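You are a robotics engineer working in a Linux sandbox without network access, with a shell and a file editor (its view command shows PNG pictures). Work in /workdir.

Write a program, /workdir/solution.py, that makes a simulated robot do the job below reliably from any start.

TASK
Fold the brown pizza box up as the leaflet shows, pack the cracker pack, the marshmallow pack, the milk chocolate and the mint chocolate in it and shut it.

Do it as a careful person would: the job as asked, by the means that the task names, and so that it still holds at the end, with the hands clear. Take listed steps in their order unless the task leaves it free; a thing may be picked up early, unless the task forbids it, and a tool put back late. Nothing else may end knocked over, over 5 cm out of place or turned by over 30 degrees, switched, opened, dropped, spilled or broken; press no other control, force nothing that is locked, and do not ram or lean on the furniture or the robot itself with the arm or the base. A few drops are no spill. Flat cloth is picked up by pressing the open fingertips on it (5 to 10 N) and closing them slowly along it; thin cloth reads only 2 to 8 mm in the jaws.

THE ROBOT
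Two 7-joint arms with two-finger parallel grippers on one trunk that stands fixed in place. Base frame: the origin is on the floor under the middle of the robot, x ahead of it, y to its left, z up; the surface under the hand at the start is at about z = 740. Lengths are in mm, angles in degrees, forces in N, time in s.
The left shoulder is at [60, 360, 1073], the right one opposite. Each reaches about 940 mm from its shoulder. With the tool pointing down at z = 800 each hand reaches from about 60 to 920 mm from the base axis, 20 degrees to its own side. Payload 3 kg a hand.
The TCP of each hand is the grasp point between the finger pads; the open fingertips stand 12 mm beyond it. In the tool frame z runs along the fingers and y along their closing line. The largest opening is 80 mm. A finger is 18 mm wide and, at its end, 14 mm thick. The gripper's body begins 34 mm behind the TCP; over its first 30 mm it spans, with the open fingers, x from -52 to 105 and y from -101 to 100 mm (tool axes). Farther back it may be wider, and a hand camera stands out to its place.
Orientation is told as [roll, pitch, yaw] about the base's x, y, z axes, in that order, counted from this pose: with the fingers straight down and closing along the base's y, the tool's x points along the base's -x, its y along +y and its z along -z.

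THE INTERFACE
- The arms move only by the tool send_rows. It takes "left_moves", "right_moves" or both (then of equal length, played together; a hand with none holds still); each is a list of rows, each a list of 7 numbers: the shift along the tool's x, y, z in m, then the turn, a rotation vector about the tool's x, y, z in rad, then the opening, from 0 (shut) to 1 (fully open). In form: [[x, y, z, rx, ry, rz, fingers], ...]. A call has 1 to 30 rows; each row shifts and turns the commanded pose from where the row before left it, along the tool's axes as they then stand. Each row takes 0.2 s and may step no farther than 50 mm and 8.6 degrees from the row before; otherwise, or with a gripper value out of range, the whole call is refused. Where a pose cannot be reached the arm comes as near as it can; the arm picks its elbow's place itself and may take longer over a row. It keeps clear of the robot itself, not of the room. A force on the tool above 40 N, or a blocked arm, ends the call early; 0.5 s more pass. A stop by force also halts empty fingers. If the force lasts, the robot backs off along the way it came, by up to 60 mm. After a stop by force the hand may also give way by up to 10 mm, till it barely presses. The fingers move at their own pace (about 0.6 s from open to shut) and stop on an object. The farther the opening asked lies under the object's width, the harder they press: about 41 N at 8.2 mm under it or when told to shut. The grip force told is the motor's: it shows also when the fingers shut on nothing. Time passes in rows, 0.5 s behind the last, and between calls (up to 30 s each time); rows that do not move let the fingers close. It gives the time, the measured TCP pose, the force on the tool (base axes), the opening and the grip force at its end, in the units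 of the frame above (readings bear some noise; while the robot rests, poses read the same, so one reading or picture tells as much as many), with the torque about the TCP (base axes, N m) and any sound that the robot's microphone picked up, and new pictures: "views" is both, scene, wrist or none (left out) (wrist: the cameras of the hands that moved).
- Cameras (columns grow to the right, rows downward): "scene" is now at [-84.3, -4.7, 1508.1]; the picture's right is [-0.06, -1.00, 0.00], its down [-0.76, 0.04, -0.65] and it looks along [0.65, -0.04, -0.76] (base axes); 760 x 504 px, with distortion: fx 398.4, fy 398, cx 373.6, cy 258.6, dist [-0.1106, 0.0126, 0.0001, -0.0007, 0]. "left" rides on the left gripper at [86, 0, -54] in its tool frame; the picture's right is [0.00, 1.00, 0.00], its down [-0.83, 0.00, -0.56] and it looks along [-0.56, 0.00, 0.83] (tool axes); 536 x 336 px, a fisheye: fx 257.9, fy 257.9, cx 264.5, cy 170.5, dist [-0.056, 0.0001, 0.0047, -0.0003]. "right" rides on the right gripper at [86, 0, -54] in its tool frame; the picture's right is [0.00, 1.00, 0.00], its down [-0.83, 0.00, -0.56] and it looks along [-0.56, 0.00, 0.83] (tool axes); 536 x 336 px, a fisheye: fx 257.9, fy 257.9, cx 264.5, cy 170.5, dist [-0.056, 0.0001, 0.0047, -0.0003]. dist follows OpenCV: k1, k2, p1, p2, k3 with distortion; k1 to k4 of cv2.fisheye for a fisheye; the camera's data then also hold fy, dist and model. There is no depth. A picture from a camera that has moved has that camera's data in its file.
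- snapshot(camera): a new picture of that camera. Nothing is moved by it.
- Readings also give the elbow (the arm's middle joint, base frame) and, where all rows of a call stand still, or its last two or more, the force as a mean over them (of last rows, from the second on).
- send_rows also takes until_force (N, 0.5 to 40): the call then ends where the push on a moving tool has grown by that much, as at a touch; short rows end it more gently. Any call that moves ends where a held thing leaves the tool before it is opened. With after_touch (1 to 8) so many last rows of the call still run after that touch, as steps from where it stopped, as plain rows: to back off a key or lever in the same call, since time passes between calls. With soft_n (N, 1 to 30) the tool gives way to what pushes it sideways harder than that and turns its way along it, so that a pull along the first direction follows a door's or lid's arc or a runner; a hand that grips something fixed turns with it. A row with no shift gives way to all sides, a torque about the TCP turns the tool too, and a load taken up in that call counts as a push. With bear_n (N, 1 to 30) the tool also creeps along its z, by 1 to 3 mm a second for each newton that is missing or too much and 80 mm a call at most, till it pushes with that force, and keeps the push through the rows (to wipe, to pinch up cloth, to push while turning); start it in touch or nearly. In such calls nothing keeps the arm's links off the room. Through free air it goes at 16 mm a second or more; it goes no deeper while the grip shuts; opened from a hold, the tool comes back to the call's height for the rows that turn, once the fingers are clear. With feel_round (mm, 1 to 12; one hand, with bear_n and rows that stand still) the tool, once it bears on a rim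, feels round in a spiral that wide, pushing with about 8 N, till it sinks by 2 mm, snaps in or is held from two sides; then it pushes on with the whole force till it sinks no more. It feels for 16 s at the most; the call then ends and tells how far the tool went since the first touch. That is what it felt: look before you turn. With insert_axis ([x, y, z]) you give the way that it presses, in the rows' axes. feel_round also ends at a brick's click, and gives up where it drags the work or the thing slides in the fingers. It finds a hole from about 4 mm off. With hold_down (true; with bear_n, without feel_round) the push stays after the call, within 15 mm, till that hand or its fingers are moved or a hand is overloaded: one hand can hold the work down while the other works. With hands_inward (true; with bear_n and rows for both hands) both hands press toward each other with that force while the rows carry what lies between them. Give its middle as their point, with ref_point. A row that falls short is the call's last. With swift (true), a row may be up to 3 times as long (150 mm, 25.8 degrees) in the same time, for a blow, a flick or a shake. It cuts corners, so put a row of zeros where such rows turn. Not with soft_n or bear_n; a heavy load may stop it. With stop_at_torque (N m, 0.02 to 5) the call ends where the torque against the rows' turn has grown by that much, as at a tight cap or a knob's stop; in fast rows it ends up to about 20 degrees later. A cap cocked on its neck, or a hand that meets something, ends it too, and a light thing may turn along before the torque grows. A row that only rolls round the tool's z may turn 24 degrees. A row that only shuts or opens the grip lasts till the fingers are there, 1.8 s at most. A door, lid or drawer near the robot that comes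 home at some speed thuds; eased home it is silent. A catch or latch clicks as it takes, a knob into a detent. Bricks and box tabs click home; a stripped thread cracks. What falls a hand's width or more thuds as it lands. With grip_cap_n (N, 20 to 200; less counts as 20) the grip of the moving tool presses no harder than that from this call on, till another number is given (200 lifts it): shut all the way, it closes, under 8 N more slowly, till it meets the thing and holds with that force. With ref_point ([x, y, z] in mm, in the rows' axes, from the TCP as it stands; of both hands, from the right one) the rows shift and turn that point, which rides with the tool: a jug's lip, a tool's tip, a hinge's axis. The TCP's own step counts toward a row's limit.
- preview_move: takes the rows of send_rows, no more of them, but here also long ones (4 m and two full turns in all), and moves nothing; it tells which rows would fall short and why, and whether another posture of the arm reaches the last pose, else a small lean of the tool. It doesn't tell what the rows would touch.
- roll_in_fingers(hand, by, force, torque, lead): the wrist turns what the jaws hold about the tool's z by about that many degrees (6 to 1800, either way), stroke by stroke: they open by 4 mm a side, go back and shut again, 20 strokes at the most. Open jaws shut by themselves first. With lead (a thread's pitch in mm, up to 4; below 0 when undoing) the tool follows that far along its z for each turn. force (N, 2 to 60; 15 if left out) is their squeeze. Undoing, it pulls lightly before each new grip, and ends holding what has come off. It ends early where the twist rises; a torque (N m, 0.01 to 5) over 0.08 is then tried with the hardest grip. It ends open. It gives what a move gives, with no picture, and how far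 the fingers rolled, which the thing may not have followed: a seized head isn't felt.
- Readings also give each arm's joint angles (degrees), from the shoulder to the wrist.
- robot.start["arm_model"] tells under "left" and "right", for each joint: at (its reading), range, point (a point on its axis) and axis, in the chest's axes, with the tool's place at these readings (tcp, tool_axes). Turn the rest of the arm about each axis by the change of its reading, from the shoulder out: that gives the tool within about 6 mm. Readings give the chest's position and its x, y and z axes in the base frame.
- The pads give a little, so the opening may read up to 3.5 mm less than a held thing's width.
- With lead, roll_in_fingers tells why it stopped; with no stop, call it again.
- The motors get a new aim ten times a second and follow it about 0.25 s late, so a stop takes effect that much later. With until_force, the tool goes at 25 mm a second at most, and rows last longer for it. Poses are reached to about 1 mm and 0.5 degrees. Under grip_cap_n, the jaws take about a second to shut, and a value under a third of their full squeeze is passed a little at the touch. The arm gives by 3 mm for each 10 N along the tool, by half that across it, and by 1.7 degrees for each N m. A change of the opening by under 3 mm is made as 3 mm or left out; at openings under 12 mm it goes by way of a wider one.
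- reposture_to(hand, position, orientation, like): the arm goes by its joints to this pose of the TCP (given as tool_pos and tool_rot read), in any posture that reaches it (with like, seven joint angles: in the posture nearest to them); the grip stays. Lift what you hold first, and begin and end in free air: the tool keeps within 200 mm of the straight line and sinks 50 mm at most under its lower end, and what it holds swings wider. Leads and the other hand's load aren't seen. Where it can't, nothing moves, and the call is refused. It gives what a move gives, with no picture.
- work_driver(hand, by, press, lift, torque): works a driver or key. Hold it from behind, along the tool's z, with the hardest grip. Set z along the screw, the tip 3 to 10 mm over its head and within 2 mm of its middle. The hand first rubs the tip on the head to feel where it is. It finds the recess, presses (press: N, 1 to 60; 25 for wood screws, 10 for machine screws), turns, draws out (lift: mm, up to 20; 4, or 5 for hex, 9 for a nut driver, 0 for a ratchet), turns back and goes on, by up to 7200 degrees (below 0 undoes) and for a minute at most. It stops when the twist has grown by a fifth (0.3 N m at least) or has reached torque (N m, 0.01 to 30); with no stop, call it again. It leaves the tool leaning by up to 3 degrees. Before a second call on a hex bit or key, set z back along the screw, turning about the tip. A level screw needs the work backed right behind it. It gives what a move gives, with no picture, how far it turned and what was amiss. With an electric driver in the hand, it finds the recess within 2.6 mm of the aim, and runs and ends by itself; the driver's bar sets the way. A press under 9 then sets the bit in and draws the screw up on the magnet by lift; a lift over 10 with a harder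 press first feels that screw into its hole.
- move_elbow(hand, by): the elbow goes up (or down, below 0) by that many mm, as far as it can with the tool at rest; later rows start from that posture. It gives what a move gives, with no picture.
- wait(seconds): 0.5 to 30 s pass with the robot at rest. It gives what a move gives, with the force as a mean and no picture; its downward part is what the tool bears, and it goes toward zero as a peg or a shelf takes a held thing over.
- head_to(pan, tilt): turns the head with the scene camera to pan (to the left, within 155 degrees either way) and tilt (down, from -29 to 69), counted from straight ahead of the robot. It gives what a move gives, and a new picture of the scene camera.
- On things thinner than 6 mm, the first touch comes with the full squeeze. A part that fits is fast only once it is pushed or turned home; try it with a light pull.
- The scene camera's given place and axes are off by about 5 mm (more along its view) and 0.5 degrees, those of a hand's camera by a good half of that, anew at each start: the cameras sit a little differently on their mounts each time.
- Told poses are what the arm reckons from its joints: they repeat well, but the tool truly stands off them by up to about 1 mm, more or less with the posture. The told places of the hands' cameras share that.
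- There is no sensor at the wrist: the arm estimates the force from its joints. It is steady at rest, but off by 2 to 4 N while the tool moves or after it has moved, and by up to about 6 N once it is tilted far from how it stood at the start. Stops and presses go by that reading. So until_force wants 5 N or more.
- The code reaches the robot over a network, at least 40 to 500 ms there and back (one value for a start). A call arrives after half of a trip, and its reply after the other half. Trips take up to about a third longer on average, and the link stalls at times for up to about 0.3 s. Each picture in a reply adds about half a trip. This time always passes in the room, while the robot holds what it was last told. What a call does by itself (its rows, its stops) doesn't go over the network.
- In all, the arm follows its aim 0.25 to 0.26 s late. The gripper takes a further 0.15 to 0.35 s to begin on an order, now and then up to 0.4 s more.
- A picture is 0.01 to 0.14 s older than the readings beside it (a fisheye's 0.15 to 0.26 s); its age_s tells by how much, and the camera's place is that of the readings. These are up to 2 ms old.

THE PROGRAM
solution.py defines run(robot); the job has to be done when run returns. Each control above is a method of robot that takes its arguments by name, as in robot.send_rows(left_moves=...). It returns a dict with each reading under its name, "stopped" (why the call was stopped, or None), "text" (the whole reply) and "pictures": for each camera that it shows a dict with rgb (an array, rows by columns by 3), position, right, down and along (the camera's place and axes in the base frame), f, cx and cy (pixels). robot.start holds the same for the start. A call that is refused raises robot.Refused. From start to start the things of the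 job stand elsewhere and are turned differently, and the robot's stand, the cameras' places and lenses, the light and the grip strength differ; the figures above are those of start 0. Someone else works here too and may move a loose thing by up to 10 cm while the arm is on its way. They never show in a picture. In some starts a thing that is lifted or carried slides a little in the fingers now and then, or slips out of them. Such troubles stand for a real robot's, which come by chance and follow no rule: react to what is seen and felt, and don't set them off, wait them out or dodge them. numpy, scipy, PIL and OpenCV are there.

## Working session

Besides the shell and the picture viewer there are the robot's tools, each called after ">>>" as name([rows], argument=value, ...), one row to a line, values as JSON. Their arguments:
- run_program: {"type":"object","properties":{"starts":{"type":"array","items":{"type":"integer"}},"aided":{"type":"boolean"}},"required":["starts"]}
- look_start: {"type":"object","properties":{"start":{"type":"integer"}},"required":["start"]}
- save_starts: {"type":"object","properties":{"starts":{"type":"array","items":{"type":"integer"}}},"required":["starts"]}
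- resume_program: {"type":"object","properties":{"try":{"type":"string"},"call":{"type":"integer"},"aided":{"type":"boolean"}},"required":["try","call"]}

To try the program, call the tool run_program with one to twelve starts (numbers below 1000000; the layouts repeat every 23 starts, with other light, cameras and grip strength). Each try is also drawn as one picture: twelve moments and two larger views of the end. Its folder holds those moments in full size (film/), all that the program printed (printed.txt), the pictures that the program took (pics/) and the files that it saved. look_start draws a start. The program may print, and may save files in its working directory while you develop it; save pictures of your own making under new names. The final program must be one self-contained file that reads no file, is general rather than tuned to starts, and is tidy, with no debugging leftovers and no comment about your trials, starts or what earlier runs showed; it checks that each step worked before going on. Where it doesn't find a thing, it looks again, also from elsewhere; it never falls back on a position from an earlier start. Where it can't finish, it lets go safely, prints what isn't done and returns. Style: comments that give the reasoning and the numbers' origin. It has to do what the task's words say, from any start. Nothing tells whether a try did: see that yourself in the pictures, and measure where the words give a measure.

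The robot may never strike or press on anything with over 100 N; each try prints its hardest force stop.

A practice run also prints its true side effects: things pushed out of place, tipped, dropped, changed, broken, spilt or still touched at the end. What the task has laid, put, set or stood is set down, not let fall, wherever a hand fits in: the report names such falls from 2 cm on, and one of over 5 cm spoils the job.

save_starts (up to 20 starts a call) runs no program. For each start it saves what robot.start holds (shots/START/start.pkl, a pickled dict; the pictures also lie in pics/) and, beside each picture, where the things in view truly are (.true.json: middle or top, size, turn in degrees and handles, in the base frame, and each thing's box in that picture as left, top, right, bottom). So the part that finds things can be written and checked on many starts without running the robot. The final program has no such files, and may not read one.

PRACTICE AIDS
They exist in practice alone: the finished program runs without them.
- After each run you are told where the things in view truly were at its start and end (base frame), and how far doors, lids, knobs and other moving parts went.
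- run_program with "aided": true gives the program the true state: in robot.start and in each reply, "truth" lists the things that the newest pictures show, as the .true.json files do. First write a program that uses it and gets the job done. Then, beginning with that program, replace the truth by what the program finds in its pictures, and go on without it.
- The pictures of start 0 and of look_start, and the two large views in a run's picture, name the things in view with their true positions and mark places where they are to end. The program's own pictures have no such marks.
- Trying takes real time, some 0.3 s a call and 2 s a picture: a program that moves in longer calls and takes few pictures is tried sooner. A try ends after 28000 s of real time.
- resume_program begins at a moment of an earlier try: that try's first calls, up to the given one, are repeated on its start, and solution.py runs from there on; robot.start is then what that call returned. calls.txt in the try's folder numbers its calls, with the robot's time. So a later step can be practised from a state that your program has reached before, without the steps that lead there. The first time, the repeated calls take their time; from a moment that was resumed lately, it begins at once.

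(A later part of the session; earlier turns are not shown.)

```bash
cd /workdir; cat dev/lib1.py; cat dev/lib2.py; cat dev/e21.py
```

```text
HH = ('left', 'right'); SIDE = {'left': -1, 'right': 1}; OTHER = {'left': 'right', 'right': 'left'}
sn = lambda t: math.sin(math.radians(t)); cs = lambda t: math.cos(math.radians(t))
class Job:
    def __init__(s, robot):
        s.b = Bot(robot); s.r = robot; s.c = None
    def locate(s, *cams):
        b = s.b
        if cams:
            b.truth = {}
            for c in cams: b.snap(c)
        t = b.truth
        piv = {'front wall': (0, -84), 'back wall': (0, 84), 'left side': (-79, 2), 'right side': (79, 2)}
        if abs(t.get('back wall', {}).get('now', 9)) < 3:
            piv['lid'] = (0, 133)
            if abs(t.get('lid', {}).get('now', 9)) < 3: piv.update({'lid flap': (0, 292)})
        if abs(t.get('front wall', {}).get('now', 9)) < 3: piv.update({'wall top': (0, -132), 'inner wall': (0, -139)})
        P = [(complex(*v), complex(*t[k]['pivot'][:2])) for k, v in piv.items() if k in t]
        if len(P) < 2: print('   cannot locate'); return
        a, q = np.array(P).T; r = np.sum((q - q.mean()) * np.conj(a - a.mean())); r /= abs(r); o = q.mean() - r * a.mean()
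        s.c = V(o.real, o.imag, 740); s.yaw = np.degrees(np.angle(r)); s.B = rot(Z, s.yaw)
    def pose(s, tip, z, x, g=0):
        """tip: middle of the fingertips' end; z, x tool axes; all in the box frame"""
        R = tool(z, x); return s.c + s.B @ (np.asarray(tip, float) - 12 * R[:, 2]), s.B @ R, g / 80
    def corner(s, pt, n, beta, g=0, flip=False):
        """finger corner at pt, pushing along -n; hand leans toward n by beta; camera toward n"""
        f = -Z * cs(beta) - n * sn(beta); e = n * cs(beta) - Z * sn(beta)
        return s.pose(pt + e * 9, f, -e if flip else e, g)
    def to(s, goals, step=40, turn=8, n=None, **kw):
        b = s.b; m = max(len(b.line(h, *p, step=step, turn=turn, n=n)) for h, p in goals.items())
        return b.play({h: b.line(h, *p, n=m, step=999, turn=999) for h, p in goals.items()}, **kw)
    def path(s, paths, **kw):
        b = s.b; st = {h: (b.p[h], b.R[h], b.g[h]) for h in paths}; out = {h: [] for h in paths}
        for k in range(len(next(iter(paths.values())))):
            m = max(len(b.line(h, *paths[h][k], start=st[h])) for h in paths)
            for h in paths:
                out[h] += b.line(h, *paths[h][k], start=st[h], n=m); st[h] = paths[h][k]
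        return b.play(out, **kw)
    def wait(s, t): s.b.note(s.r.wait(seconds=t))
    def rep(s, tag, *cams):
        b = s.b; b.truth = {}
        for c in cams: b.snap(c)
        sh = lambda k: ''.join(w[0] for w in k.split()).upper() if k != 'lid' else 'LID'
        out = ' '.join(f"{sh(k)}={v['now']:.0f}" for k, v in sorted(b.truth.items()) if 'now' in v and abs(v['now']) > 1.5)
        bx = b.truth.get('brown pizza box')
        d = bx and (np.round(s.B.T @ (V(*bx['centre']) - s.c - V(0, 0, 1.5))).astype(int).tolist(), round(bx['yaw'] - s.yaw), bx['tilt'])
        print(f"{tag} t{b.last['time_s']:.0f}", *[np.round(s.B.T @ b.force(h)).astype(int).tolist() for h in HH], out, d or '')
    def sides(s, X0=79, L=47.5, y=25, peak=142, hold=5):
        sc = lambda h, x, z, beta: s.corner(V(SIDE[h] * x, y, z), X * SIDE[h], beta)
        both = lambda *a, **k: s.to({h: sc(h, *a) for h in HH}, **k)
        seq = lambda L: s.path({h: [sc(h, *a) for a in L] for h in HH})
        G = -6; E = X0 + L
        both(E + 4.5, 60, G); both(E + 4.5, 8, G); both(E + 3.5, 0.6, G, step=1.5)
        both(E - 2, 0.6, G, step=0.7); both(E - 2, 7, G, step=1.5); both(E - 4.5, 8, G, step=1); s.rep('lift', 'left')
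        def edge(t, dx, dz): return X0 + L * cs(t) + 1.5 * sn(t) - dx, 1.5 + L * sn(t) - 1.5 * cs(t) - dz
        seq([(X0 + (L - 6.5) * cs(t), 1 + (L - 6.5) * sn(t), G) for t in np.arange(10, 41, 2)] + [(*edge(t, 5, 3.5), G) for t in np.arange(42, 61, 3)]); s.rep('60', 'left')
        seq([(*edge(t, -2, 3.5), 0) for t in np.arange(56, 25, -6)]); both(E + 8.5, 20, 0, step=6)
        def face(t, r): return X0 + r * cs(t) + 1.5 * sn(t), 1.5 + r * sn(t) - 1.5 * cs(t)
        def at(t): return (*(edge(t, 0, 11.5) if t < 90 else face(t, L - 11.5)), min(20, max(0, (t - 90) * 0.4)))
        both(E + 3.5, at(26)[1], 0, step=6)
        seq([at(t) for t in np.arange(26, peak + 1, 4)]); s.wait(hold); s.rep('sides', 'left')
        seq([at(t) for t in np.arange(peak - 2, 0.42 * peak, -8)]); both(E, 90, 0); s.rep('rest', 'left')
    def ears(s, ends):
        def at(h, a, g, z=31, r=42):
            k, e = SIDE[h], ends[h]; d = V(-k * sn(a), e * cs(a), 0)
            return s.pose(V(k * 79, e * 81, z) + r * d, -Z, -d, g)
        both = lambda *a, **k: s.to({h: at(h, *a) for h in HH}, **k)
        s.to({h: s.pose(V(SIDE[h] * 125, ends[h] * 40, 85), -Z, X * SIDE[h], 34) for h in HH})
        both(0, 34, 80); both(0, 34, 31, step=12); both(0, 0, n=2)
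        for h in HH:
            s.path({h: [at(h, a, 0) for a in np.linspace(0, 148, 20)[1:]]})
        s.wait(3)
        s.path({h: [at(h, a, 0) for a in np.linspace(148, 100, 7)[1:]] for h in HH})
        both(100, 26, n=2); both(100, 26, 85); s.rep('rest', 'left', 'right')
        s.to({h: s.pose(V(SIDE[h] * 125, ends[h] * 75, 90), -Z, X * SIDE[h], 34) for h in HH})
    def ready(s, h, pose, like):
        b = s.b; b.note(s.r.reposture_to(hand=h, position=list(map(float, pose[0])), orientation=list(map(float, R2rpy(pose[1]))), like=like)); b.sync(h)
    def hold(s, h, x, y, lean=30, press=7):
        at = lambda z: s.corner(V(x, y, z), X * SIDE[h], -lean, 80) if lean < 0 else s.pose(V(x, y, z + 9 * sn(lean)), -Z * cs(lean) - X * SIDE[h] * sn(lean), X * SIDE[h], 80)
        s.path({h: [at(90), at(12)]}); s.to({h: at(3 - press)}, step=4)
        return at
    def carry(s, c, yaw, y=25):
        at = lambda h, x, z: s.corner(V(SIDE[h] * x, y, z), X * SIDE[h], -3)
        both = lambda *a, **k: s.to({h: at(h, *a) for h in HH}, **k)
        both(133, 60); both(133, 8); both(133, 1, step=2); both(124, 1, step=1.5); both(124, 6, step=2); s.rep('lift', 'left')
        c0, y0 = s.c, s.yaw; P = {h: [] for h in HH}; n = int(max(np.linalg.norm(V(*c, 740) - c0) / 10, abs(yaw - y0) / 3)) + 1
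        for k in np.linspace(0, 1, n + 1)[1:]:
            s.c = c0 + (V(*c, 740) - c0) * k; s.yaw = y0 + (yaw - y0) * k; s.B = rot(Z, s.yaw)
            for h in HH: P[h].append(at(h, 124, 6))
        s.path(P); s.rep('carried', 'left')
        both(124, 1, step=2); both(133, 1, step=3); both(133, 60)
    def chain(s, h):
        sc = lambda y, z, beta=0: s.corner(V(0, y, z), -Y, beta)
        s.path({h: [sc(-194, 90), sc(-194, 20)]}); s.to({h: sc(-194, -8)}, step=8)
        s.to({h: sc(-180, -8)}, step=2)
        s.to({h: sc(-177, 18)}, step=3)
        arc = lambda t, d=5: sc(-84 - 98 * cs(t) + d, -5 + 99 * sn(t), -np.clip((t - 55) * 0.55, 0, 25))
        s.path({h: [arc(t) for t in np.arange(18, 61, 3)]}); s.rep(60, h)
        s.path({h: [arc(t, 7) for t in np.arange(63, 100, 3)]}); s.wait(3); s.rep(99, h)
        s.path({h: [arc(t, -2) for t in np.arange(95, 44, -6)] + [sc(-170, 110)]}); s.rep('rest', h, 'scene')
    def crease(s, h):
        def at(phi, psi, g=0, r=33):
            d = V(0, -cs(psi), sn(psi))
            return s.pose(V(0, -84 - 47.5 * cs(phi), 1.5 + 47.5 * sn(phi)) + r * d, -d, X * SIDE[h], g)
        s.path({h: [at(55, 58, 60, 80)]}); s.to({h: at(55, 58, 60)}, step=12); s.to({h: at(55, 58, 0)}, n=2); s.rep(f"grip {s.b.last[h + '_opening']}", h)
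        for a, b in (((55, 58), (55, 100)), ((55, 100), (40, 128))):
            s.path({h: [at(*p) for p in np.linspace(a, b, 12)[1:]]}); s.rep(b, h, 'scene')
        s.wait(3)
        s.path({h: [at(*p) for p in np.linspace((40, 128), (48, 102), 6)[1:]]})
        s.to({h: at(48, 102, 30)}, n=2); s.to({h: at(48, 102, 30, 80)}); s.rep('rest', h, 'scene')
    def roll(s, h):
        # y, z of the leading (back) corner of the inner finger
        at = lambda y, z, g=50: s.pose(V(0, y - 14 - g / 2, z), -Z, X * SIDE[h], g)
        def on(phi, psi, r=42): return at(-84 - 47.5 * cs(phi) - r * cs(psi) - 1.5 * sn(psi) + 8 * max(0, psi - 140) / 40, 1.5 + 47.5 * sn(phi) + r * sn(psi) - 1.5 * cs(psi))
        s.path({h: [at(-135, 125), at(-135, 78)]})
        for a, b in (((48, 100), (76, 140)), ((76, 140), (90, 180))):
            s.path({h: [on(*p) for p in np.linspace(a, b, 12)]}); s.rep(b, h, 'scene')
        for z in (40, 30, 22):
            s.to({h: at(-38, z)}, step=2); s.rep(z, h)
        fin = lambda g: s.pose(V(0, -89 + g / 2, 20), -Z, X * SIDE[h], g)
        for g in (28, 18): s.to({h: fin(g)}, n=6); s.rep(g, h)
        r = s.to({h: s.pose(V(0, -80.5, 20), -Z, X * SIDE[h], 6)}, n=8); s.rep(f"pinch {s.b.last[h + '_opening']}", h); print([l for l in r['text'].split('\n') if 'sound' in l or 'click' in l])
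        s.to({h: s.pose(V(0, -80.5, 20), -Z, X * SIDE[h], 40)}, n=2); s.rep('open', h)
        s.to({h: s.pose(V(0, -80.5, 100), -Z, X * SIDE[h], 40)}); s.rep('rest', h, 'scene')
    def grasp_pose(s, h, c, yaw, z, g):
        """tool down at table point c, tip at height z, tool x along yaw (either way round, nearest to straight)"""
        az = math.degrees(math.atan2(c[1] + SIDE[h] * 360, c[0] - 60)); mid = az + SIDE[h] * 30
        yaw = (yaw - mid + 90) % 180 - 90 + mid
        return V(c[0], c[1], 740 + z + 12), rot(Z, yaw) @ R0, g / 80
    def pick(s, h, name):
        t = s.things[name]; c, yaw = t['centre'], t['yaw']; w = PACKS[name][1]
        at = lambda z, g: s.grasp_pose(h, c, yaw, z, g)
        s.path({h: [at(100, 80)]}); s.to({h: at(6, 80)}, step=20); s.to({h: at(6, w - 5)}, n=2, grip_cap_n=20); print('   grip', name, s.b.last[h + '_opening'], s.b.last[h + '_grip_force'])
        s.to({h: at(100, w - 5)}, step=25)
    def put(s, h, name, c, yaw, z=0):
        w = PACKS[name][1]; at = lambda dz, g: s.grasp_pose(h, c, yaw, z + 6 + dz, g)
        s.path({h: [at(95 - z, w - 5)]}); s.to({h: at(8, w - 5)}, step=20); s.to({h: at(0, w - 5)}, step=4); s.to({h: at(0, w + 6)}, n=2); s.rep('put ' + name)
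        s.to({h: at(95 - z, w + 6)}, step=25, grip_cap_n=200)
PACKS = {'cracker pack': (105, 55, 22), 'marshmallow pack': (75, 52, 24), 'milk chocolate': (70, 30, 16), 'mint chocolate': (70, 30, 16)}
LIKE = [-25, 30, 53, 133, -42, 36, -36]
def sounds(r): return [l for l in r['text'].split('\n') if 'sound' in l or 'click' in l or 'hear' in l]
def lid_point(a, b, d, r):
    """point d along the lid from its hinge, r off its inner side; back wall at a, lid crease at b"""
    e = a + b
    return 84 + 49 * cs(a) + d * cs(e) - r * sn(e), 1.5 + 49 * sn(a) + d * sn(e) + r * cs(e)
def clamp(s, h, x=0, dy=0, lean=0, z0=10):
    f = -Z * cs(lean) - X * SIDE[h] * sn(lean)
    at = lambda up, g: s.pose(V(x, -80.5, z0) - f * up, f, X * SIDE[h], g)
    s.ready(h, at(80, 30), LIKE); s.to({h: at(60, 30)}); s.to({h: at(0, 30)}, step=15); s.to({h: at(0, 0)}, n=2); s.rep(f"clamp {s.b.last[h + '_opening']}", h)
    if dy: s.c = s.c + s.B @ V(0, dy, 0); s.to({h: at(0, 0)}, step=8)
    return at
def fold(s, N, X0, L, side, peak, hold):
    """N: hand -> outward direction"""
    b = s.b; H = list(N); cam = H[0]
    sc = lambda h, x, z, beta: s.corner(N[h] * x + side + Z * z, N[h], beta, flip=len(H) == 1)
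    both = lambda *a, **k: s.to({h: sc(h, *a) for h in H}, **k)
    seq = lambda P: s.path({h: [sc(h, *a) for a in P] for h in H})
    push = lambda: np.mean([b.force(h) @ (s.B @ N[h]) for h in H])
    G = -6; E = X0 + L; soft = 3.5 if len(H) == 2 else 1.8
    both(E + 4.5, 60, G); both(E + 4.5, 8, G); both(E + 3.5, 0.6, G, step=1.5); f0 = push()
    x = E + 0.5
    def squeeze(x, z, F):
        for _ in range(5):
            f = 3 * (E + 0.5 - x) if getattr(s.r, 'dry', 0) == True else push() - f0; pass
            if f > F - 2: break
            x -= (F - f) / soft; both(x, z, G, step=0.8)
        return x, f
    x, f = squeeze(x, 0.6, 9); both(x, 8, G, step=1.5)
    x, f = squeeze(x, 8, 24); s.rep('lift', cam)
    t0 = math.degrees(math.asin(7.4 / L)); k = f / (X0 + L * cs(t0) - x)
    def arc(t):
        F = np.interp(t, [t0, 30], [f, 17]); T = np.interp(t, [t0, 20], [F * sn(t0), 4.5])
        return X0 + L * cs(t) - (F * cs(t) + T * sn(t)) / k, 0.6 + L * sn(t) - (F * sn(t) - T * cs(t)) / 3.3, G
    seq([arc(t) for t in np.arange(t0 + 2, 35, 2)])
    seq([arc(t) for t in np.arange(36, 56, 2.5)]); s.rep('55', cam)
    def edge(t, dx, dz): return X0 + L * cs(t) + 1.5 * sn(t) - dx, 1.5 + L * sn(t) - 1.5 * cs(t) - dz
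    seq([(*edge(t, -2, 1.5), 0) for t in np.arange(52, 21, -6)]); both(E + 5.5, 16, 0, step=6); s.rep('rest', cam)
    def face(t, r): return X0 + r * cs(t) + 1.5 * sn(t), 1.5 + r * sn(t) - 1.5 * cs(t)
    def at(t): return (*(edge(t, 0, 11.5) if t < 90 else face(t, L - 11.5)), np.clip((t - 90) * 0.4, 0, 20) if len(H) == 2 else -3)
    both(E + 3.5, at(22)[1], 0, step=6)
    seq([at(t) for t in np.arange(22, peak + 1, 4)]); s.wait(hold); s.rep('peak', cam)
    seq([at(t) for t in np.arange(peak - 2, 0.45 * peak, -8)]); both(at(0.45 * peak)[0] + 8, 90, 0); s.rep('rest', cam)
def pack(s):
    for name, x, y, a, z in (('cracker pack', 0, 41.5, 0, 3), ('marshmallow pack', 0, -26.5, 90, 3), ('milk chocolate', 0, 41.5, 0, 25), ('mint chocolate', 0, -24, 90, 27)):
        s.pick('left', name); s.put('left', name, s.c + s.B @ V(x, y, 0), s.yaw + a, z)
def back_wall(s):
    h = 'right'
    held = clamp(s, 'left', -45, 0, 45, 35)
    def pinch(a, b, f, g=0, r=18):
        u = V(0, cs(a + b + f), sn(a + b + f))
        return s.pose(V(0, *lid_point(a, b, 159, 0)) + r * u, -u, X, g)
    s.path({h: [pinch(0, 0, 97, 30, 80)]}); s.to({h: pinch(0, 0, 97, 30)}, step=15); s.to({h: pinch(0, 0, 97)}, n=2); s.rep(f"pinch {s.b.last[h + '_opening']}", h)
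    s.path({h: [pinch(*p) for p in np.linspace((0, 0, 97), (42, 10, 75), 14)[1:]]}); s.rep('up', h, 'scene')
    s.path({h: [pinch(*p) for p in np.linspace((42, 10, 75), (19, 0, 95), 7)[1:]]}); s.to({h: pinch(19, 0, 95, 30)}, n=2); s.to({h: pinch(19, 0, 95, 30, 70)}); s.rep('rest', h, 'scene')
    def behind(a, b, gap=0):
        y, z = lid_point(a, b, 160.5, -1.5) if a + b < 90 else lid_point(a, b, 150, -1.5)
        return s.corner(V(0, y + gap, z - 10.5 * (a + b < 90)), Y, 0)
    s.path({h: [s.corner(V(0, 295, 135), Y, 0), s.corner(V(0, 295, 45), Y, 0), behind(15, 0, 3)]})
    for p, q in (((15, 0), (40, 14)), ((40, 14), (88, 15)), ((88, 15), (92, 50))):
        s.path({h: [behind(*k) for k in np.linspace(p, q, 12)[1:]]}); s.rep(q, h, 'scene')
    s.wait(2)
    s.path({h: [behind(*k) for k in np.linspace((92, 50), (45, 15), 10)[1:]] + [behind(45, 15, 40)]}); s.rep('rest', h, 'scene')
    s.to({'left': held(0, 30)}, n=2); s.to({'left': held(80, 30)}); s.rep('free', 'left', 'scene')
def shut(s, K, x=71, d=120, r=19):
    at = lambda h, x, a, b: s.corner(V(SIDE[h] * x, *lid_point(a, b, d, r)), X * SIDE[h], 40)
    s.to({h: at(h, 115, *K[0]) for h in HH}); s.to({h: at(h, x, *K[0]) for h in HH}, step=4); s.rep('grip', 'left', 'scene')
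    for p, q in zip(K, K[1:]):
        s.path({h: [at(h, x, *k) for k in np.linspace(p, q, 10)[1:]] for h in HH}); s.rep(q, 'left', 'scene')
    s.to({h: at(h, 100, *K[-1]) for h in HH}, step=4); s.rep('rest', 'left', 'scene')
def crease_back(s, h='right', f=72):
    def pinch(a, b, f, g=0, r=18):
        u = V(0, cs(a + b + f), sn(a + b + f))
        return s.pose(V(0, *lid_point(a, b, 159, 0)) + r * u, -u, X, g)
    s.path({h: [pinch(0, 0, 100, 30, 80)]}); s.to({h: pinch(0, 0, 100, 30)}, step=15); s.to({h: pinch(0, 0, 100)}, n=2); s.rep(f"pinch {s.b.last[h + '_opening']}", h)
    for p, q in (((0, 0, 100), (45, 0, 90)), ((45, 0, 90), (92, 0, f)), ((92, 0, f), (40, 2, 98))):
        s.path({h: [pinch(*k) for k in np.linspace(p, q, 12)[1:]]})
        if q[0] > 90: s.wait(2); s.rep(q, h, 'left')
    s.to({h: pinch(40, 2, 98, 30)}, n=2); s.to({h: pinch(40, 2, 98, 30, 70)}); s.rep('rest', h, 'scene')
def push_shut(s, held, h='right'):
    def behind(a, b, gap=0, d=148, lean=0):
        y, z = lid_point(a, b, 160.5, -1.5) if a + b < 90 else lid_point(a, b, d, -1.5)
        return s.corner(V(0, y + gap, z - 12.5 * (a + b < 90)), Y, lean)
    s.ready(h, s.corner(V(0, 230, 240), Y, 0), LIKE)
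    s.path({h: [s.corner(V(0, 270, 200), Y, 0), s.corner(V(0, 270, 110), Y, 0), behind(34, 0, 4)]}); s.rep('behind', 'left')
    for p, q in (((34, 0), (80, 12)), ((80, 12), (88, 38))):
        s.path({h: [behind(*k) for k in np.linspace(p, q, 12)[1:]]}); s.rep(q, 'left', 'scene')
    s.to({'left': held(0, 30)}, n=2); s.to({'left': held(160, 30)}); s.rep('free', 'left', 'scene')
    for p, q in (((88, 38), (88, 55)), ((88, 55), (88, 70)), ((88, 70), (88, 82)), ((88, 82), (90, 91))):
        r = s.path({h: [behind(*k, 0, 148 - 25 * (k[1] - 38) / 53) for k in np.linspace(p, q, 8)[1:]]}); s.rep(q, 'left', 'scene'); print(*sounds(r), end='')
    s.b.go(h, s.b.p[h] + Z * 80, step=10); s.rep('rest', 'left', 'scene'); s.wait(10); s.rep('rest', 'left', 'scene')
def run(robot):
    s = Job(robot); s.locate('left', 'scene'); b = s.b; print(s.c, s.yaw)
    s.things = {'cracker pack': dict(centre=[762, 230], yaw=-1), 'marshmallow pack': dict(centre=[484, 157], yaw=-56), 'milk chocolate': dict(centre=[621, 230], yaw=0), 'mint chocolate': dict(centre=[442, 52], yaw=-12)}
    fold(s, {'left': -X, 'right': X}, 74.5, 40, Y * 227, 150, 3)
    s.locate('scene', 'left'); print(s.c, s.yaw)
    held = clamp(s, 'left', 0, -25); s.locate('scene', 'left'); print(s.c, s.yaw)
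    fold(s, {'right': Y}, 292, 40, 0 * X, 178, 4)
    s.to({'left': held(0, 30)}, n=2); s.to({'left': held(90, 30), 'right': s.pose(V(200, 250, 120), -Z, X)})
    s.locate('scene', 'left'); print(s.c, s.yaw)
    pack(s)
    s.locate('scene', 'left'); print(s.c, s.yaw)
    held = clamp(s, 'left', -45, 0, 45, 35)
    crease_back(s); push_shut(s, held)
```

```bash
cd /workdir; ls runs | tail -5; R=$(ls -d runs/037*); echo $R; ls $R; cat $R/printed.txt; cat dev/e11.py dev/e12.py dev/e13.py dev/e14.py; cat dev/mont.py
```

```text
033_start17
034_start17
035_start17
036_start17
037_start17
runs/037_start17
calls.txt
film
film.png
joints.txt
pics
printed.txt
solution.py
[ 490.6 -104.1  740. ] -89.39473689105701
lift t242 [-23, 1, 1] [23, -2, -1] LBE=87 LLW=8 LS=89 RBE=84 RLW=8 RS=89 ([-1, 4, 0], -1, 0)
55 t247 [-11, 2, 11] [13, -3, 8] LBE=87 LLW=60 LS=89 RBE=84 RLW=54 RS=89 ([-2, 4, 0], -1, 0)
rest t250 [-1, 1, 0] [1, 0, 0] LBE=87 LLW=27 LS=89 RBE=84 RLW=24 RS=89 ([-1, 2, 0], -1, 0)
peak t263 [-4, 0, 6] [3, 0, 1] LBE=87 LLW=139 LS=89 RBE=84 RLW=151 RS=89 ([2, 3, 0], -1, 0)
rest t267 [-1, 0, 0] [1, -1, -2] LBE=87 LLW=79 LS=89 RBE=84 RLW=87 RS=89 ([4, 2, 0], 0, 0)
[ 491.4 -108.1  740. ] -89.15093246509282
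clamp 9.2 t273 [-1, -1, 1] [1, -1, -1] FW=90 IW=94 LFE=90 LS=89 RBE=84 RLW=86 RS=89 WT=86 ([0, 1, 0], 0, 0)
[ 465.7 -108.   740. ] -89.28679304263386
   SHORT 15 []
lift t294 [-1, -21, 2] [1, 22, 7] FW=90 IW=94 LBE=87 LFE=90 LLW=79 LS=89 LF=27 RLW=86 RS=89 WT=86 ([3, -9, 0], 0, 0)
55 t299 [-2, -22, 3] [3, 15, 16] FW=90 IW=94 LFE=90 LLW=79 LS=89 LF=59 RLW=86 RS=89 WT=86 ([3, -10, 0], 0, 0)
rest t302 [-1, -7, 1] [0, 3, 2] FW=90 IW=94 LBE=87 LFE=90 LLW=79 LS=89 LF=9 RLW=86 RS=89 WT=86 ([1, -1, 0], 0, 0)
peak t317 [-1, -4, 0] [1, 2, 18] FW=90 IW=94 LFE=90 LLW=79 LS=89 LF=172 RLW=86 RS=89 WT=86 ([1, 0, 0], 0, 0)
rest t321 [-2, -1, 2] [0, -1, -2] FW=90 IW=94 LFE=90 LLW=79 LS=89 LF=102 RLW=86 RS=89 WT=86 ([1, 1, 0], 0, 0)
[ 466. -109.  740.] -89.29768035598792
   grip cracker pack 54.6 10.4
   STOP row 4 (left hand): the held thing left the tool; the commanded pose is now the measured one 
put cracker pack t341 [-1, 0, 2] [0, -1, -2]  
   grip marshmallow pack 51.5 9.9
   STOP row 4 (left hand): the held thing left the tool; the commanded pose is now the measured one 
put marshmallow pack t355 [-2, -1, 2] [0, 0, -1]  
   grip milk chocolate 29.3 22.2
put milk chocolate t371 [-2, 1, 2] [-1, 0, -1]  
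   grip mint chocolate 29.3 21.3
put mint chocolate t385 [-1, -1, 1] [0, 0, -1]  
[ 466. -109.  740.] -89.29768035598792
clamp 9.5 t395 [0, 0, 0] [0, 0, -1] FW=90 LFE=90 LLW=79 LS=89 LF=102 RLW=86 RS=89 WT=86 ([-3, 0, 0], -1, 0)
pinch 2.9 t400 [-3, -8, 2] [0, 7, -1] FW=90 LBE=87 LFE=90 LLW=79 LS=89 LF=100 RLW=86 RS=89 WT=85 ([-2, -5, 0], -1, 0)
(92, 0, 72) t409 [1, -3, 2] [-3, 1, -2] FW=90 LBE=88 LFE=90 LLW=79 LS=89 LID=32 LF=60 RLW=86 RS=89 WT=86 ([-3, 1, 2], -1, 2)
rest t415 [-2, -3, 2] [-1, 0, 0] FW=90 LBE=87 LFE=90 LLW=79 LS=89 LID=15 LF=91 RLW=86 RS=89 WT=86 ([-3, 0, 0], -1, 0)
behind t422 [-1, 0, 1] [1, 0, -2] FW=90 LBE=87 LFE=90 LLW=66 LS=89 LID=15 LF=91 RLW=86 RS=89 WT=86 ([-3, 1, 0], -1, 0)
(80, 12) t424 [0, 0, 1] [1, 0, -2] FW=90 LBE=88 LFE=90 LLW=66 LS=89 LID=31 LF=91 RLW=86 RS=89 WT=86 ([-3, 0, 0], -1, 0)
(88, 38) t428 [-5, -4, 1] [4, 4, 7] FW=90 LBE=88 LFE=90 LLW=52 LS=89 LID=48 LF=91 RLW=86 RS=89 WT=86 ([1, -2, 4], -4, 3)
free t431 [-1, -1, 0] [1, 1, -2] BW=82 LBE=89 LFE=90 LLW=63 LS=89 LID=41 LF=91 RBE=89 RLW=86 WT=85 ([-3, -15, 0], -12, 0)
(88, 55) t433 [-1, -2, 0] [-1, 6, 14] BW=90 FW=89 LLW=59 LS=88 LID=44 LF=91 RBE=90 RLW=86 RS=89 WT=85 ([-3, -15, 0], -12, 0)
(88, 70) t436 [0, -2, 1] [-1, 0, 2] BW=91 FW=89 LBE=91 LLW=22 LS=89 LID=64 LF=91 RBE=91 RLW=87 RS=89 WT=85 ([-2, -16, 0], -12, 0)
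(88, 82) t438 [0, -2, 1] [3, 0, 12] BW=90 FW=89 LFE=90 LLW=8 LS=89 LID=75 LF=90 RBE=90 RLW=87 RS=89 WT=85 ([-2, -15, 0], -12, 0)
   STOP row 5 (right hand): F passed its limit at 48 N (); the commanded pose is now the measured one 
(90, 91) t440 [-1, -2, 1] [1, 0, 2] BW=88 FW=89 LFE=90 LLW=7 LS=89 LID=78 LF=87 RBE=89 RLW=87 RS=89 WT=91 ([-3, -16, 0], -12, 0)
rest t442 [-1, -2, 1] [1, 0, -1] BW=78 FW=89 LFE=90 LLW=32 LS=89 LID=58 LF=87 RBE=89 RLW=87 RS=89 WT=91 ([-4, -21, 0], -12, 0)
rest t453 [-1, -2, 1] [0, 0, 0] BW=78 FW=89 LFE=90 LLW=32 LS=89 LID=58 LF=88 RLW=87 RS=89 WT=91 ([-4, -21, 0], -12, 0)
LIKE = [-25, 30, 53, 133, -42, 36, -36]
def front(j):
    j.hold('right', 0, 215, 35); j.rep('hold')
    j.chain('left'); j.crease('left'); j.roll('left')
def run(robot):
    j = Job(robot); j.locate(); print(j.c, j.yaw)
    for h in HH: j.ready(h, j.corner(V(SIDE[h] * 133, 25, 90), X * SIDE[h], 0), LIKE)
    j.carry((492, -103), -90)
    j.locate('right', 'scene'); print(j.c, j.yaw)
    j.sides()
    j.ears({'right': 1, 'left': -1}); j.ears({'right': -1, 'left': 1})
    j.locate('left', 'right', 'scene'); j.rep('all', 'scene')
    j.to({'left': j.pose(V(-150, -150, 120), -Z, -X, 0)})
    front(j)
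def sounds(r): return [l for l in r['text'].split('\n') if 'sound' in l or 'click' in l or 'hear' in l]
def crease(s, h):
    u = lambda a: V(0, -cs(a), sn(a))
    def at(phi, w, i, push=0, g=0, r=22):
        return s.pose(V(0, -84, 1.5) + (47.5 - push) * u(phi) + 7 * u(phi + w) + r * u(phi + w + i), -u(phi + w + i), X * SIDE[h], g)
    s.path({h: [at(55, 2, 1, 0, 60, 75)]}); s.to({h: at(55, 2, 1, 0, 60)}, step=12); s.to({h: at(55, 2, 1)}, n=2); s.rep(f"grip {s.b.last[h + '_opening']}", h)
    K = [(55, 2, 1, 0), (82, 6, 4, 2), (82, 14, 8, 5), (80, 32, 8, 5), (62, 55, 8, 4), (40, 88, 4, 3)]
    for a, b in zip(K, K[1:]):
        s.path({h: [at(*p) for p in np.linspace(a, b, 6)[1:]]}); s.rep(b, h)
    s.wait(3)
    s.path({h: [at(*p) for p in np.linspace(K[-1], (48, 54, 0, 0), 6)[1:]]})
    s.to({h: at(48, 54, 0, 0, 30)}, n=2); s.to({h: at(48, 54, 0, 0, 30, 75)}); s.rep('rest', h, 'scene')
def roll(s, h):
    at = lambda yi, yo, z: s.pose(V(0, (yi + yo) / 2, z), -Z, X * SIDE[h], yi - yo)
    s.path({h: [at(-149, -189, 125), at(-149, -189, 80), at(-90, -130, 80)]}); s.rep('80', h)
    for a in ((-78, -118, 74), (-66, -106, 54), (-60, -100, 47), (-56, -90, 42), (-55, -88, 30), (-56, -88, 18), (-57, -87, 7), (-64, -87, 8), (-70, -87, 9), (-75, -86, 10), (-80, -82, 10)):
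        r = s.to({h: at(*a)}, step=3, n=4); s.rep(f"{a} {s.b.last[h + '_opening']}", h); print(*sounds(r), end='')
    s.to({h: at(-45, -120, 12)}, n=2); s.rep('open', h)
    s.to({h: at(-25, -105, 100)}); s.rep('rest', h, 'scene')
def run(robot):
    s = Job(robot); s.locate('left', 'scene'); h = 'left'; print(s.c, s.yaw)
    roll(s, h)
def sounds(r): return [l for l in r['text'].split('\n') if 'sound' in l or 'click' in l or 'hear' in l]
def run(robot):
    s = Job(robot); s.locate('left', 'scene'); h = 'left'; print(s.c, s.yaw)
    at = lambda yi, yo, z, a=0: s.pose(V(0, (yi + yo) / 2, z), -Z * cs(a) - Y * sn(a), X * SIDE[h], yi - yo)
    for a in ((-57, -90, 18, 8), (-57, -90, 10, 8), (-66, -89, 10, 8), (-72, -89, 10, 8), (-77, -88, 10, 8), (-82, -83, 10, 8), (-77, -88, 10, 4), (-75, -90, 10, 4), (-72, -93, 10, 0)):
        r = s.to({h: at(*a)}, step=3, n=4); s.rep(f"{a} {s.b.last[h + '_opening']}", h); print(*sounds(r), end='')
    s.to({h: at(-45, -120, 12)}, n=2); s.rep('open', h)
    s.to({h: at(-25, -105, 100)}); s.rep('rest', h, 'scene')
LIKE = [-25, 30, 53, 133, -42, 36, -36]
def sounds(r): return [l for l in r['text'].split('\n') if 'sound' in l or 'click' in l or 'hear' in l]
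def lid_point(a, b, d, r):
    """point d along the lid from its hinge, r off its inner side; back wall at a, lid crease at b"""
    e = a + b
    return 84 + 49 * cs(a) + d * cs(e) - r * sn(e), 1.5 + 49 * sn(a) + d * sn(e) + r * cs(e)
def lift(s, K, x=72, d=120, r=13):
    at = lambda h, x, a, b: s.corner(V(SIDE[h] * x, *lid_point(a, b, d, r)), X * SIDE[h], 40)
    s.to({h: s.corner(V(SIDE[h] * 125, 253, 70), X * SIDE[h], 40) for h in HH})
    s.to({h: at(h, 100, *K[0]) for h in HH}); s.to({h: at(h, x, *K[0]) for h in HH}, step=4); s.rep('grip', 'left', 'scene')
    for p, q in zip(K, K[1:]):
        s.path({h: [at(h, x, *k) for k in np.linspace(p, q, 12)[1:]] for h in HH}); s.rep(q, 'left', 'scene')
    s.to({h: at(h, 100, *K[-1]) for h in HH}, step=4); s.rep('rest', 'left', 'scene')
def run(robot):
    s = Job(robot); s.locate('left', 'scene'); b = s.b; print(s.c, s.yaw)
    b.go('right', b.p['right'] + V(0, -60, 100))
    top = lambda z: s.pose(V(0, -80.5, z), -Z, -X, 0)
    s.path({'left': [top(100), top(56)]}); r = s.to({'left': top(42)}, step=2); s.rep('press', 'left'); print(sounds(r)); s.to({'left': top(100)}); s.rep('rest', 'left', 'scene')
    s.locate()
    s.to({h: s.corner(V(SIDE[h] * 119, 227, 90), X * SIDE[h], 0) for h in HH})
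    s.sides(74.5, 40, 227, 102, 1)
    lift(s, [(0, 0), (40, 5), (88, 10), (88, 50), (88, 68)])
import sys,glob,cv2,numpy as np
# usage: mont.py [run-prefix|last] pattern cols scale [idx...]
run=sorted(glob.glob('/workdir/runs/*'))[-1] if sys.argv[1]=='last' else sorted(glob.glob('/workdir/runs/'+sys.argv[1]+'*'))[-1]
fs=sorted(glob.glob(run+'/'+sys.argv[2])); cols=int(sys.argv[3]); sc=float(sys.argv[4])
print(len(fs),'files')
crop=None; idx=[]
for a in sys.argv[5:]:
    if ',' in a: crop=[int(v) for v in a.split(',')]
    elif ':' in a: idx+=list(range(len(fs)))[slice(*[int(v) if v else None for v in a.split(':')])]
    else: idx.append(int(a))
if idx: fs=[fs[i] for i in idx]
ims=[]
for f in fs:
    im=cv2.imread(f)
    if crop: im=im[crop[1]:crop[3],crop[0]:crop[2]]
    if ('left' in f.split('/')[-1] or 'right' in f.split('/')[-1]) and '/pics/' in f: im=im[::-1,::-1]
    im=cv2.resize(im,None,fx=sc,fy=sc,interpolation=cv2.INTER_CUBIC if sc>1 else cv2.INTER_AREA)
    cv2.putText(im,f.split('/')[-1][:-4],(3,14),0,0.5,(0,255,255),1); ims.append(im)
H=max(i.shape[0] for i in ims); Wd=max(i.shape[1] for i in ims)
out=np.zeros((H*((len(ims)+cols-1)//cols),Wd*cols,3),np.uint8)
for k,i in enumerate(ims): out[k//cols*H:k//cols*H+i.shape[0],k%cols*Wd:k%cols*Wd+i.shape[1]]=i
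cv2.imwrite('/tmp/a.png',out)
```

View /workdir/start0/pics/000_scene.png

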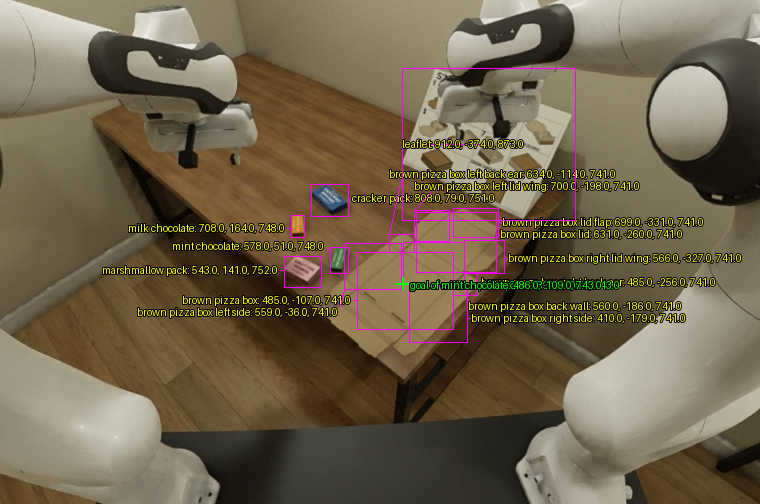

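View /workdir/runs/037_start17/film.png

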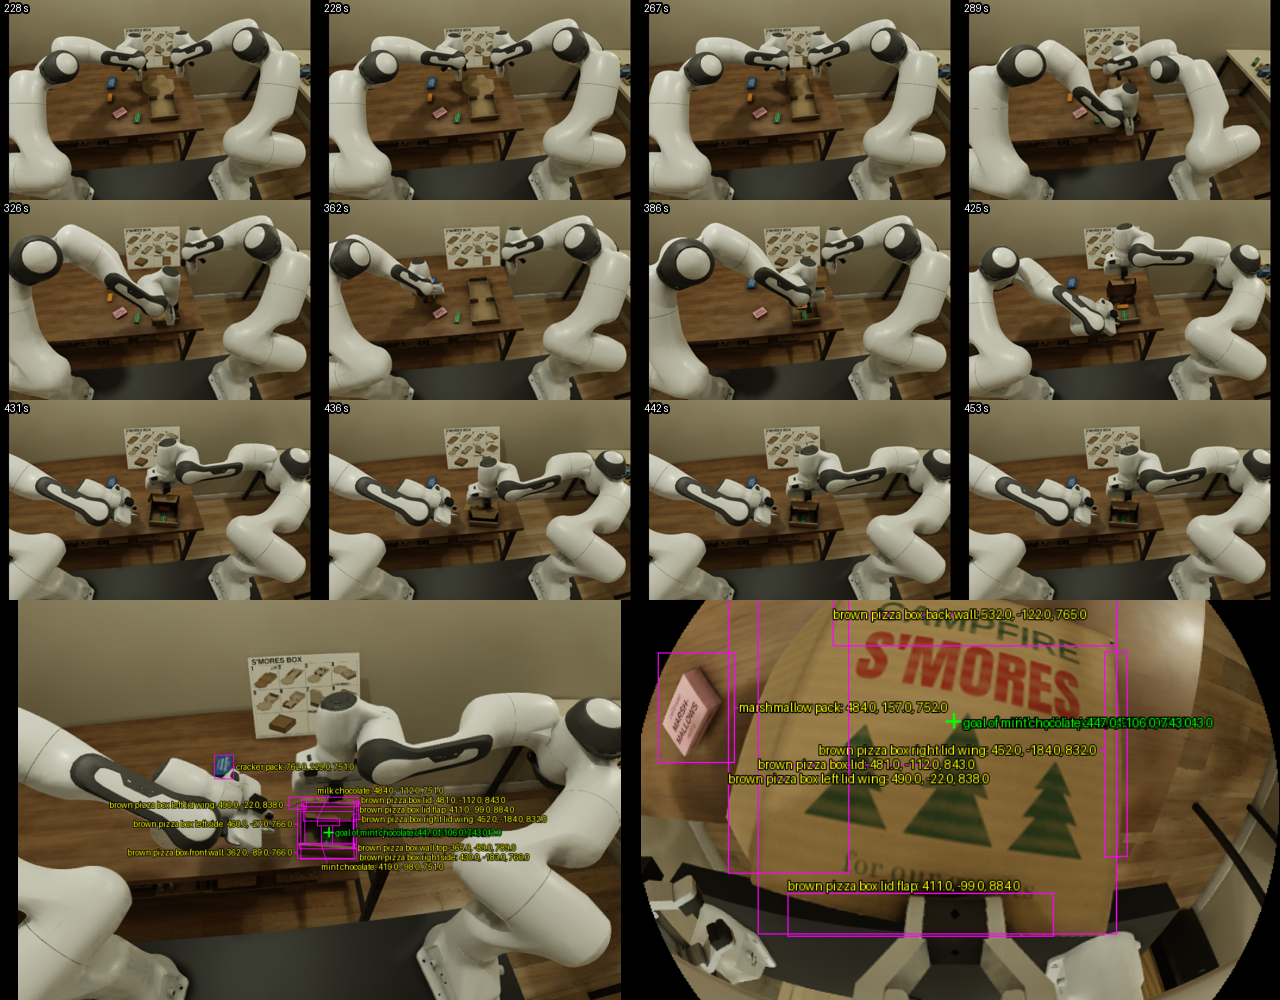

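```bash
cd /workdir; python3 dev/mont.py last 'pics/*.png' 5 0.55 -20:; cat runs/037_start17/calls.txt | sed -n '170,400p' | awk '{printf "%s | ", $0} END {print ""}' | cut -c1-6000
```

```text
47 files
170 227.8 s send_rows | 171 227.9 s snapshot | 172 228.0 s snapshot | 173 228.1 s snapshot | 174 229.1 s send_rows | 175 230.0 s send_rows | 176 231.6 s send_rows | 177 233.6 s send_rows | 178 234.6 s send_rows | 179 235.6 s send_rows | 180 237.1 s send_rows | 181 238.9 s send_rows | 182 240.1 s send_rows | 183 241.0 s send_rows | 184 242.0 s send_rows | 185 242.1 s snapshot | 186 245.1 s send_rows | 187 247.2 s send_rows | 188 247.3 s snapshot | 189 249.2 s send_rows | 190 250.1 s send_rows | 191 250.2 s snapshot | 192 251.4 s send_rows | 193 258.0 s send_rows | 194 259.2 s send_rows | 195 262.8 s wait | 196 262.8 s snapshot | 197 265.7 s send_rows | 198 266.6 s send_rows | 199 266.7 s snapshot | 200 266.8 s snapshot | 201 267.0 s snapshot | 202 269.0 s reposture_to | 203 270.3 s send_rows | 204 271.6 s send_rows | 205 273.0 s send_rows | 206 273.1 s snapshot | 207 274.5 s send_rows | 208 274.6 s snapshot | 209 274.7 s snapshot | 210 277.7 s send_rows | 211 278.9 s send_rows | 212 280.5 s send_rows | 213 283.2 s send_rows | 214 284.6 s send_rows | 215 286.4 s send_rows | 216 289.1 s send_rows | 217 290.9 s send_rows | 218 292.5 s send_rows | 219 293.7 s send_rows | 220 293.8 s snapshot | 221 296.8 s send_rows | 222 298.9 s send_rows | 223 299.0 s snapshot | 224 300.8 s send_rows | 225 301.8 s send_rows | 226 301.9 s snapshot | 227 303.1 s send_rows | 228 309.7 s send_rows | 229 312.2 s send_rows | 230 316.8 s wait | 231 316.9 s snapshot | 232 319.9 s send_rows | 233 320.9 s send_rows | 234 320.9 s snapshot | 235 322.4 s send_rows | 236 326.2 s send_rows | 237 326.2 s snapshot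 | 238 326.3 s snapshot | 239 329.6 s send_rows | 240 331.1 s send_rows | 241 332.5 s send_rows | 242 333.9 s send_rows | 243 336.9 s send_rows | 244 338.5 s send_rows | 245 339.4 s send_rows | 246 340.6 s send_rows | 247 342.0 s send_rows | 248 344.0 s send_rows | 249 345.5 s send_rows | 250 347.1 s send_rows | 251 348.5 s send_rows | 252 350.6 s send_rows | 253 352.2 s send_rows | 254 353.2 s send_rows | 255 354.6 s send_rows | 256 355.9 s send_rows | 257 358.5 s send_rows | 258 360.1 s send_rows | 259 362.5 s send_rows | 260 363.8 s send_rows | 261 366.9 s send_rows | 262 368.3 s send_rows | 263 369.3 s send_rows | 264 370.6 s send_rows | 265 372.0 s send_rows | 266 374.6 s send_rows | 267 376.2 s send_rows | 268 378.6 s send_rows | 269 379.9 s send_rows | 270 381.5 s send_rows | 271 382.7 s send_rows | 272 383.7 s send_rows | 273 385.0 s send_rows | 274 386.2 s send_rows | 275 386.3 s snapshot | 276 386.4 s snapshot | 277 390.4 s reposture_to | 278 391.7 s send_rows | 279 393.2 s send_rows | 280 394.6 s send_rows | 281 394.7 s snapshot | 282 397.2 s send_rows | 283 398.8 s send_rows | 284 400.2 s send_rows | 285 400.3 s snapshot | 286 403.2 s send_rows | 287 406.0 s send_rows | 288 408.6 s wait | 289 408.7 s snapshot | 290 408.8 s snapshot | 291 411.6 s send_rows | 292 413.8 s send_rows | 293 415.0 s send_rows | 294 415.0 s snapshot | 295 415.1 s snapshot | 296 419.8 s reposture_to | 297 421.6 s send_rows | 298 421.7 s snapshot | 299 424.5 s send_rows | 300 424.6 s snapshot | 301 424.7 s snapshot | 302 427.5 s send_rows | 303 427.6 s snapshot | 304 427.7 s snapshot | 305 429.6 s send_rows | 306 431.2 s send_rows | 307 431.3 s snapshot | 308 431.4 s snapshot | 309 433.4 s send_rows | 310 433.5 s snapshot | 311 433.6 s snapshot | 312 435.6 s send_rows | 313 435.7 s snapshot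 | 314 435.8 s snapshot | 315 437.8 s send_rows | 316 437.9 s snapshot | 317 438.0 s snapshot | 318 439.5 s send_rows | 319 439.6 s snapshot | 320 439.7 s snapshot | 321 441.9 s send_rows | 322 442.0 s snapshot | 323 442.1 s snapshot | 324 452.7 s wait | 325 452.8 s snapshot | 326 453.1 s snapshot | 
```

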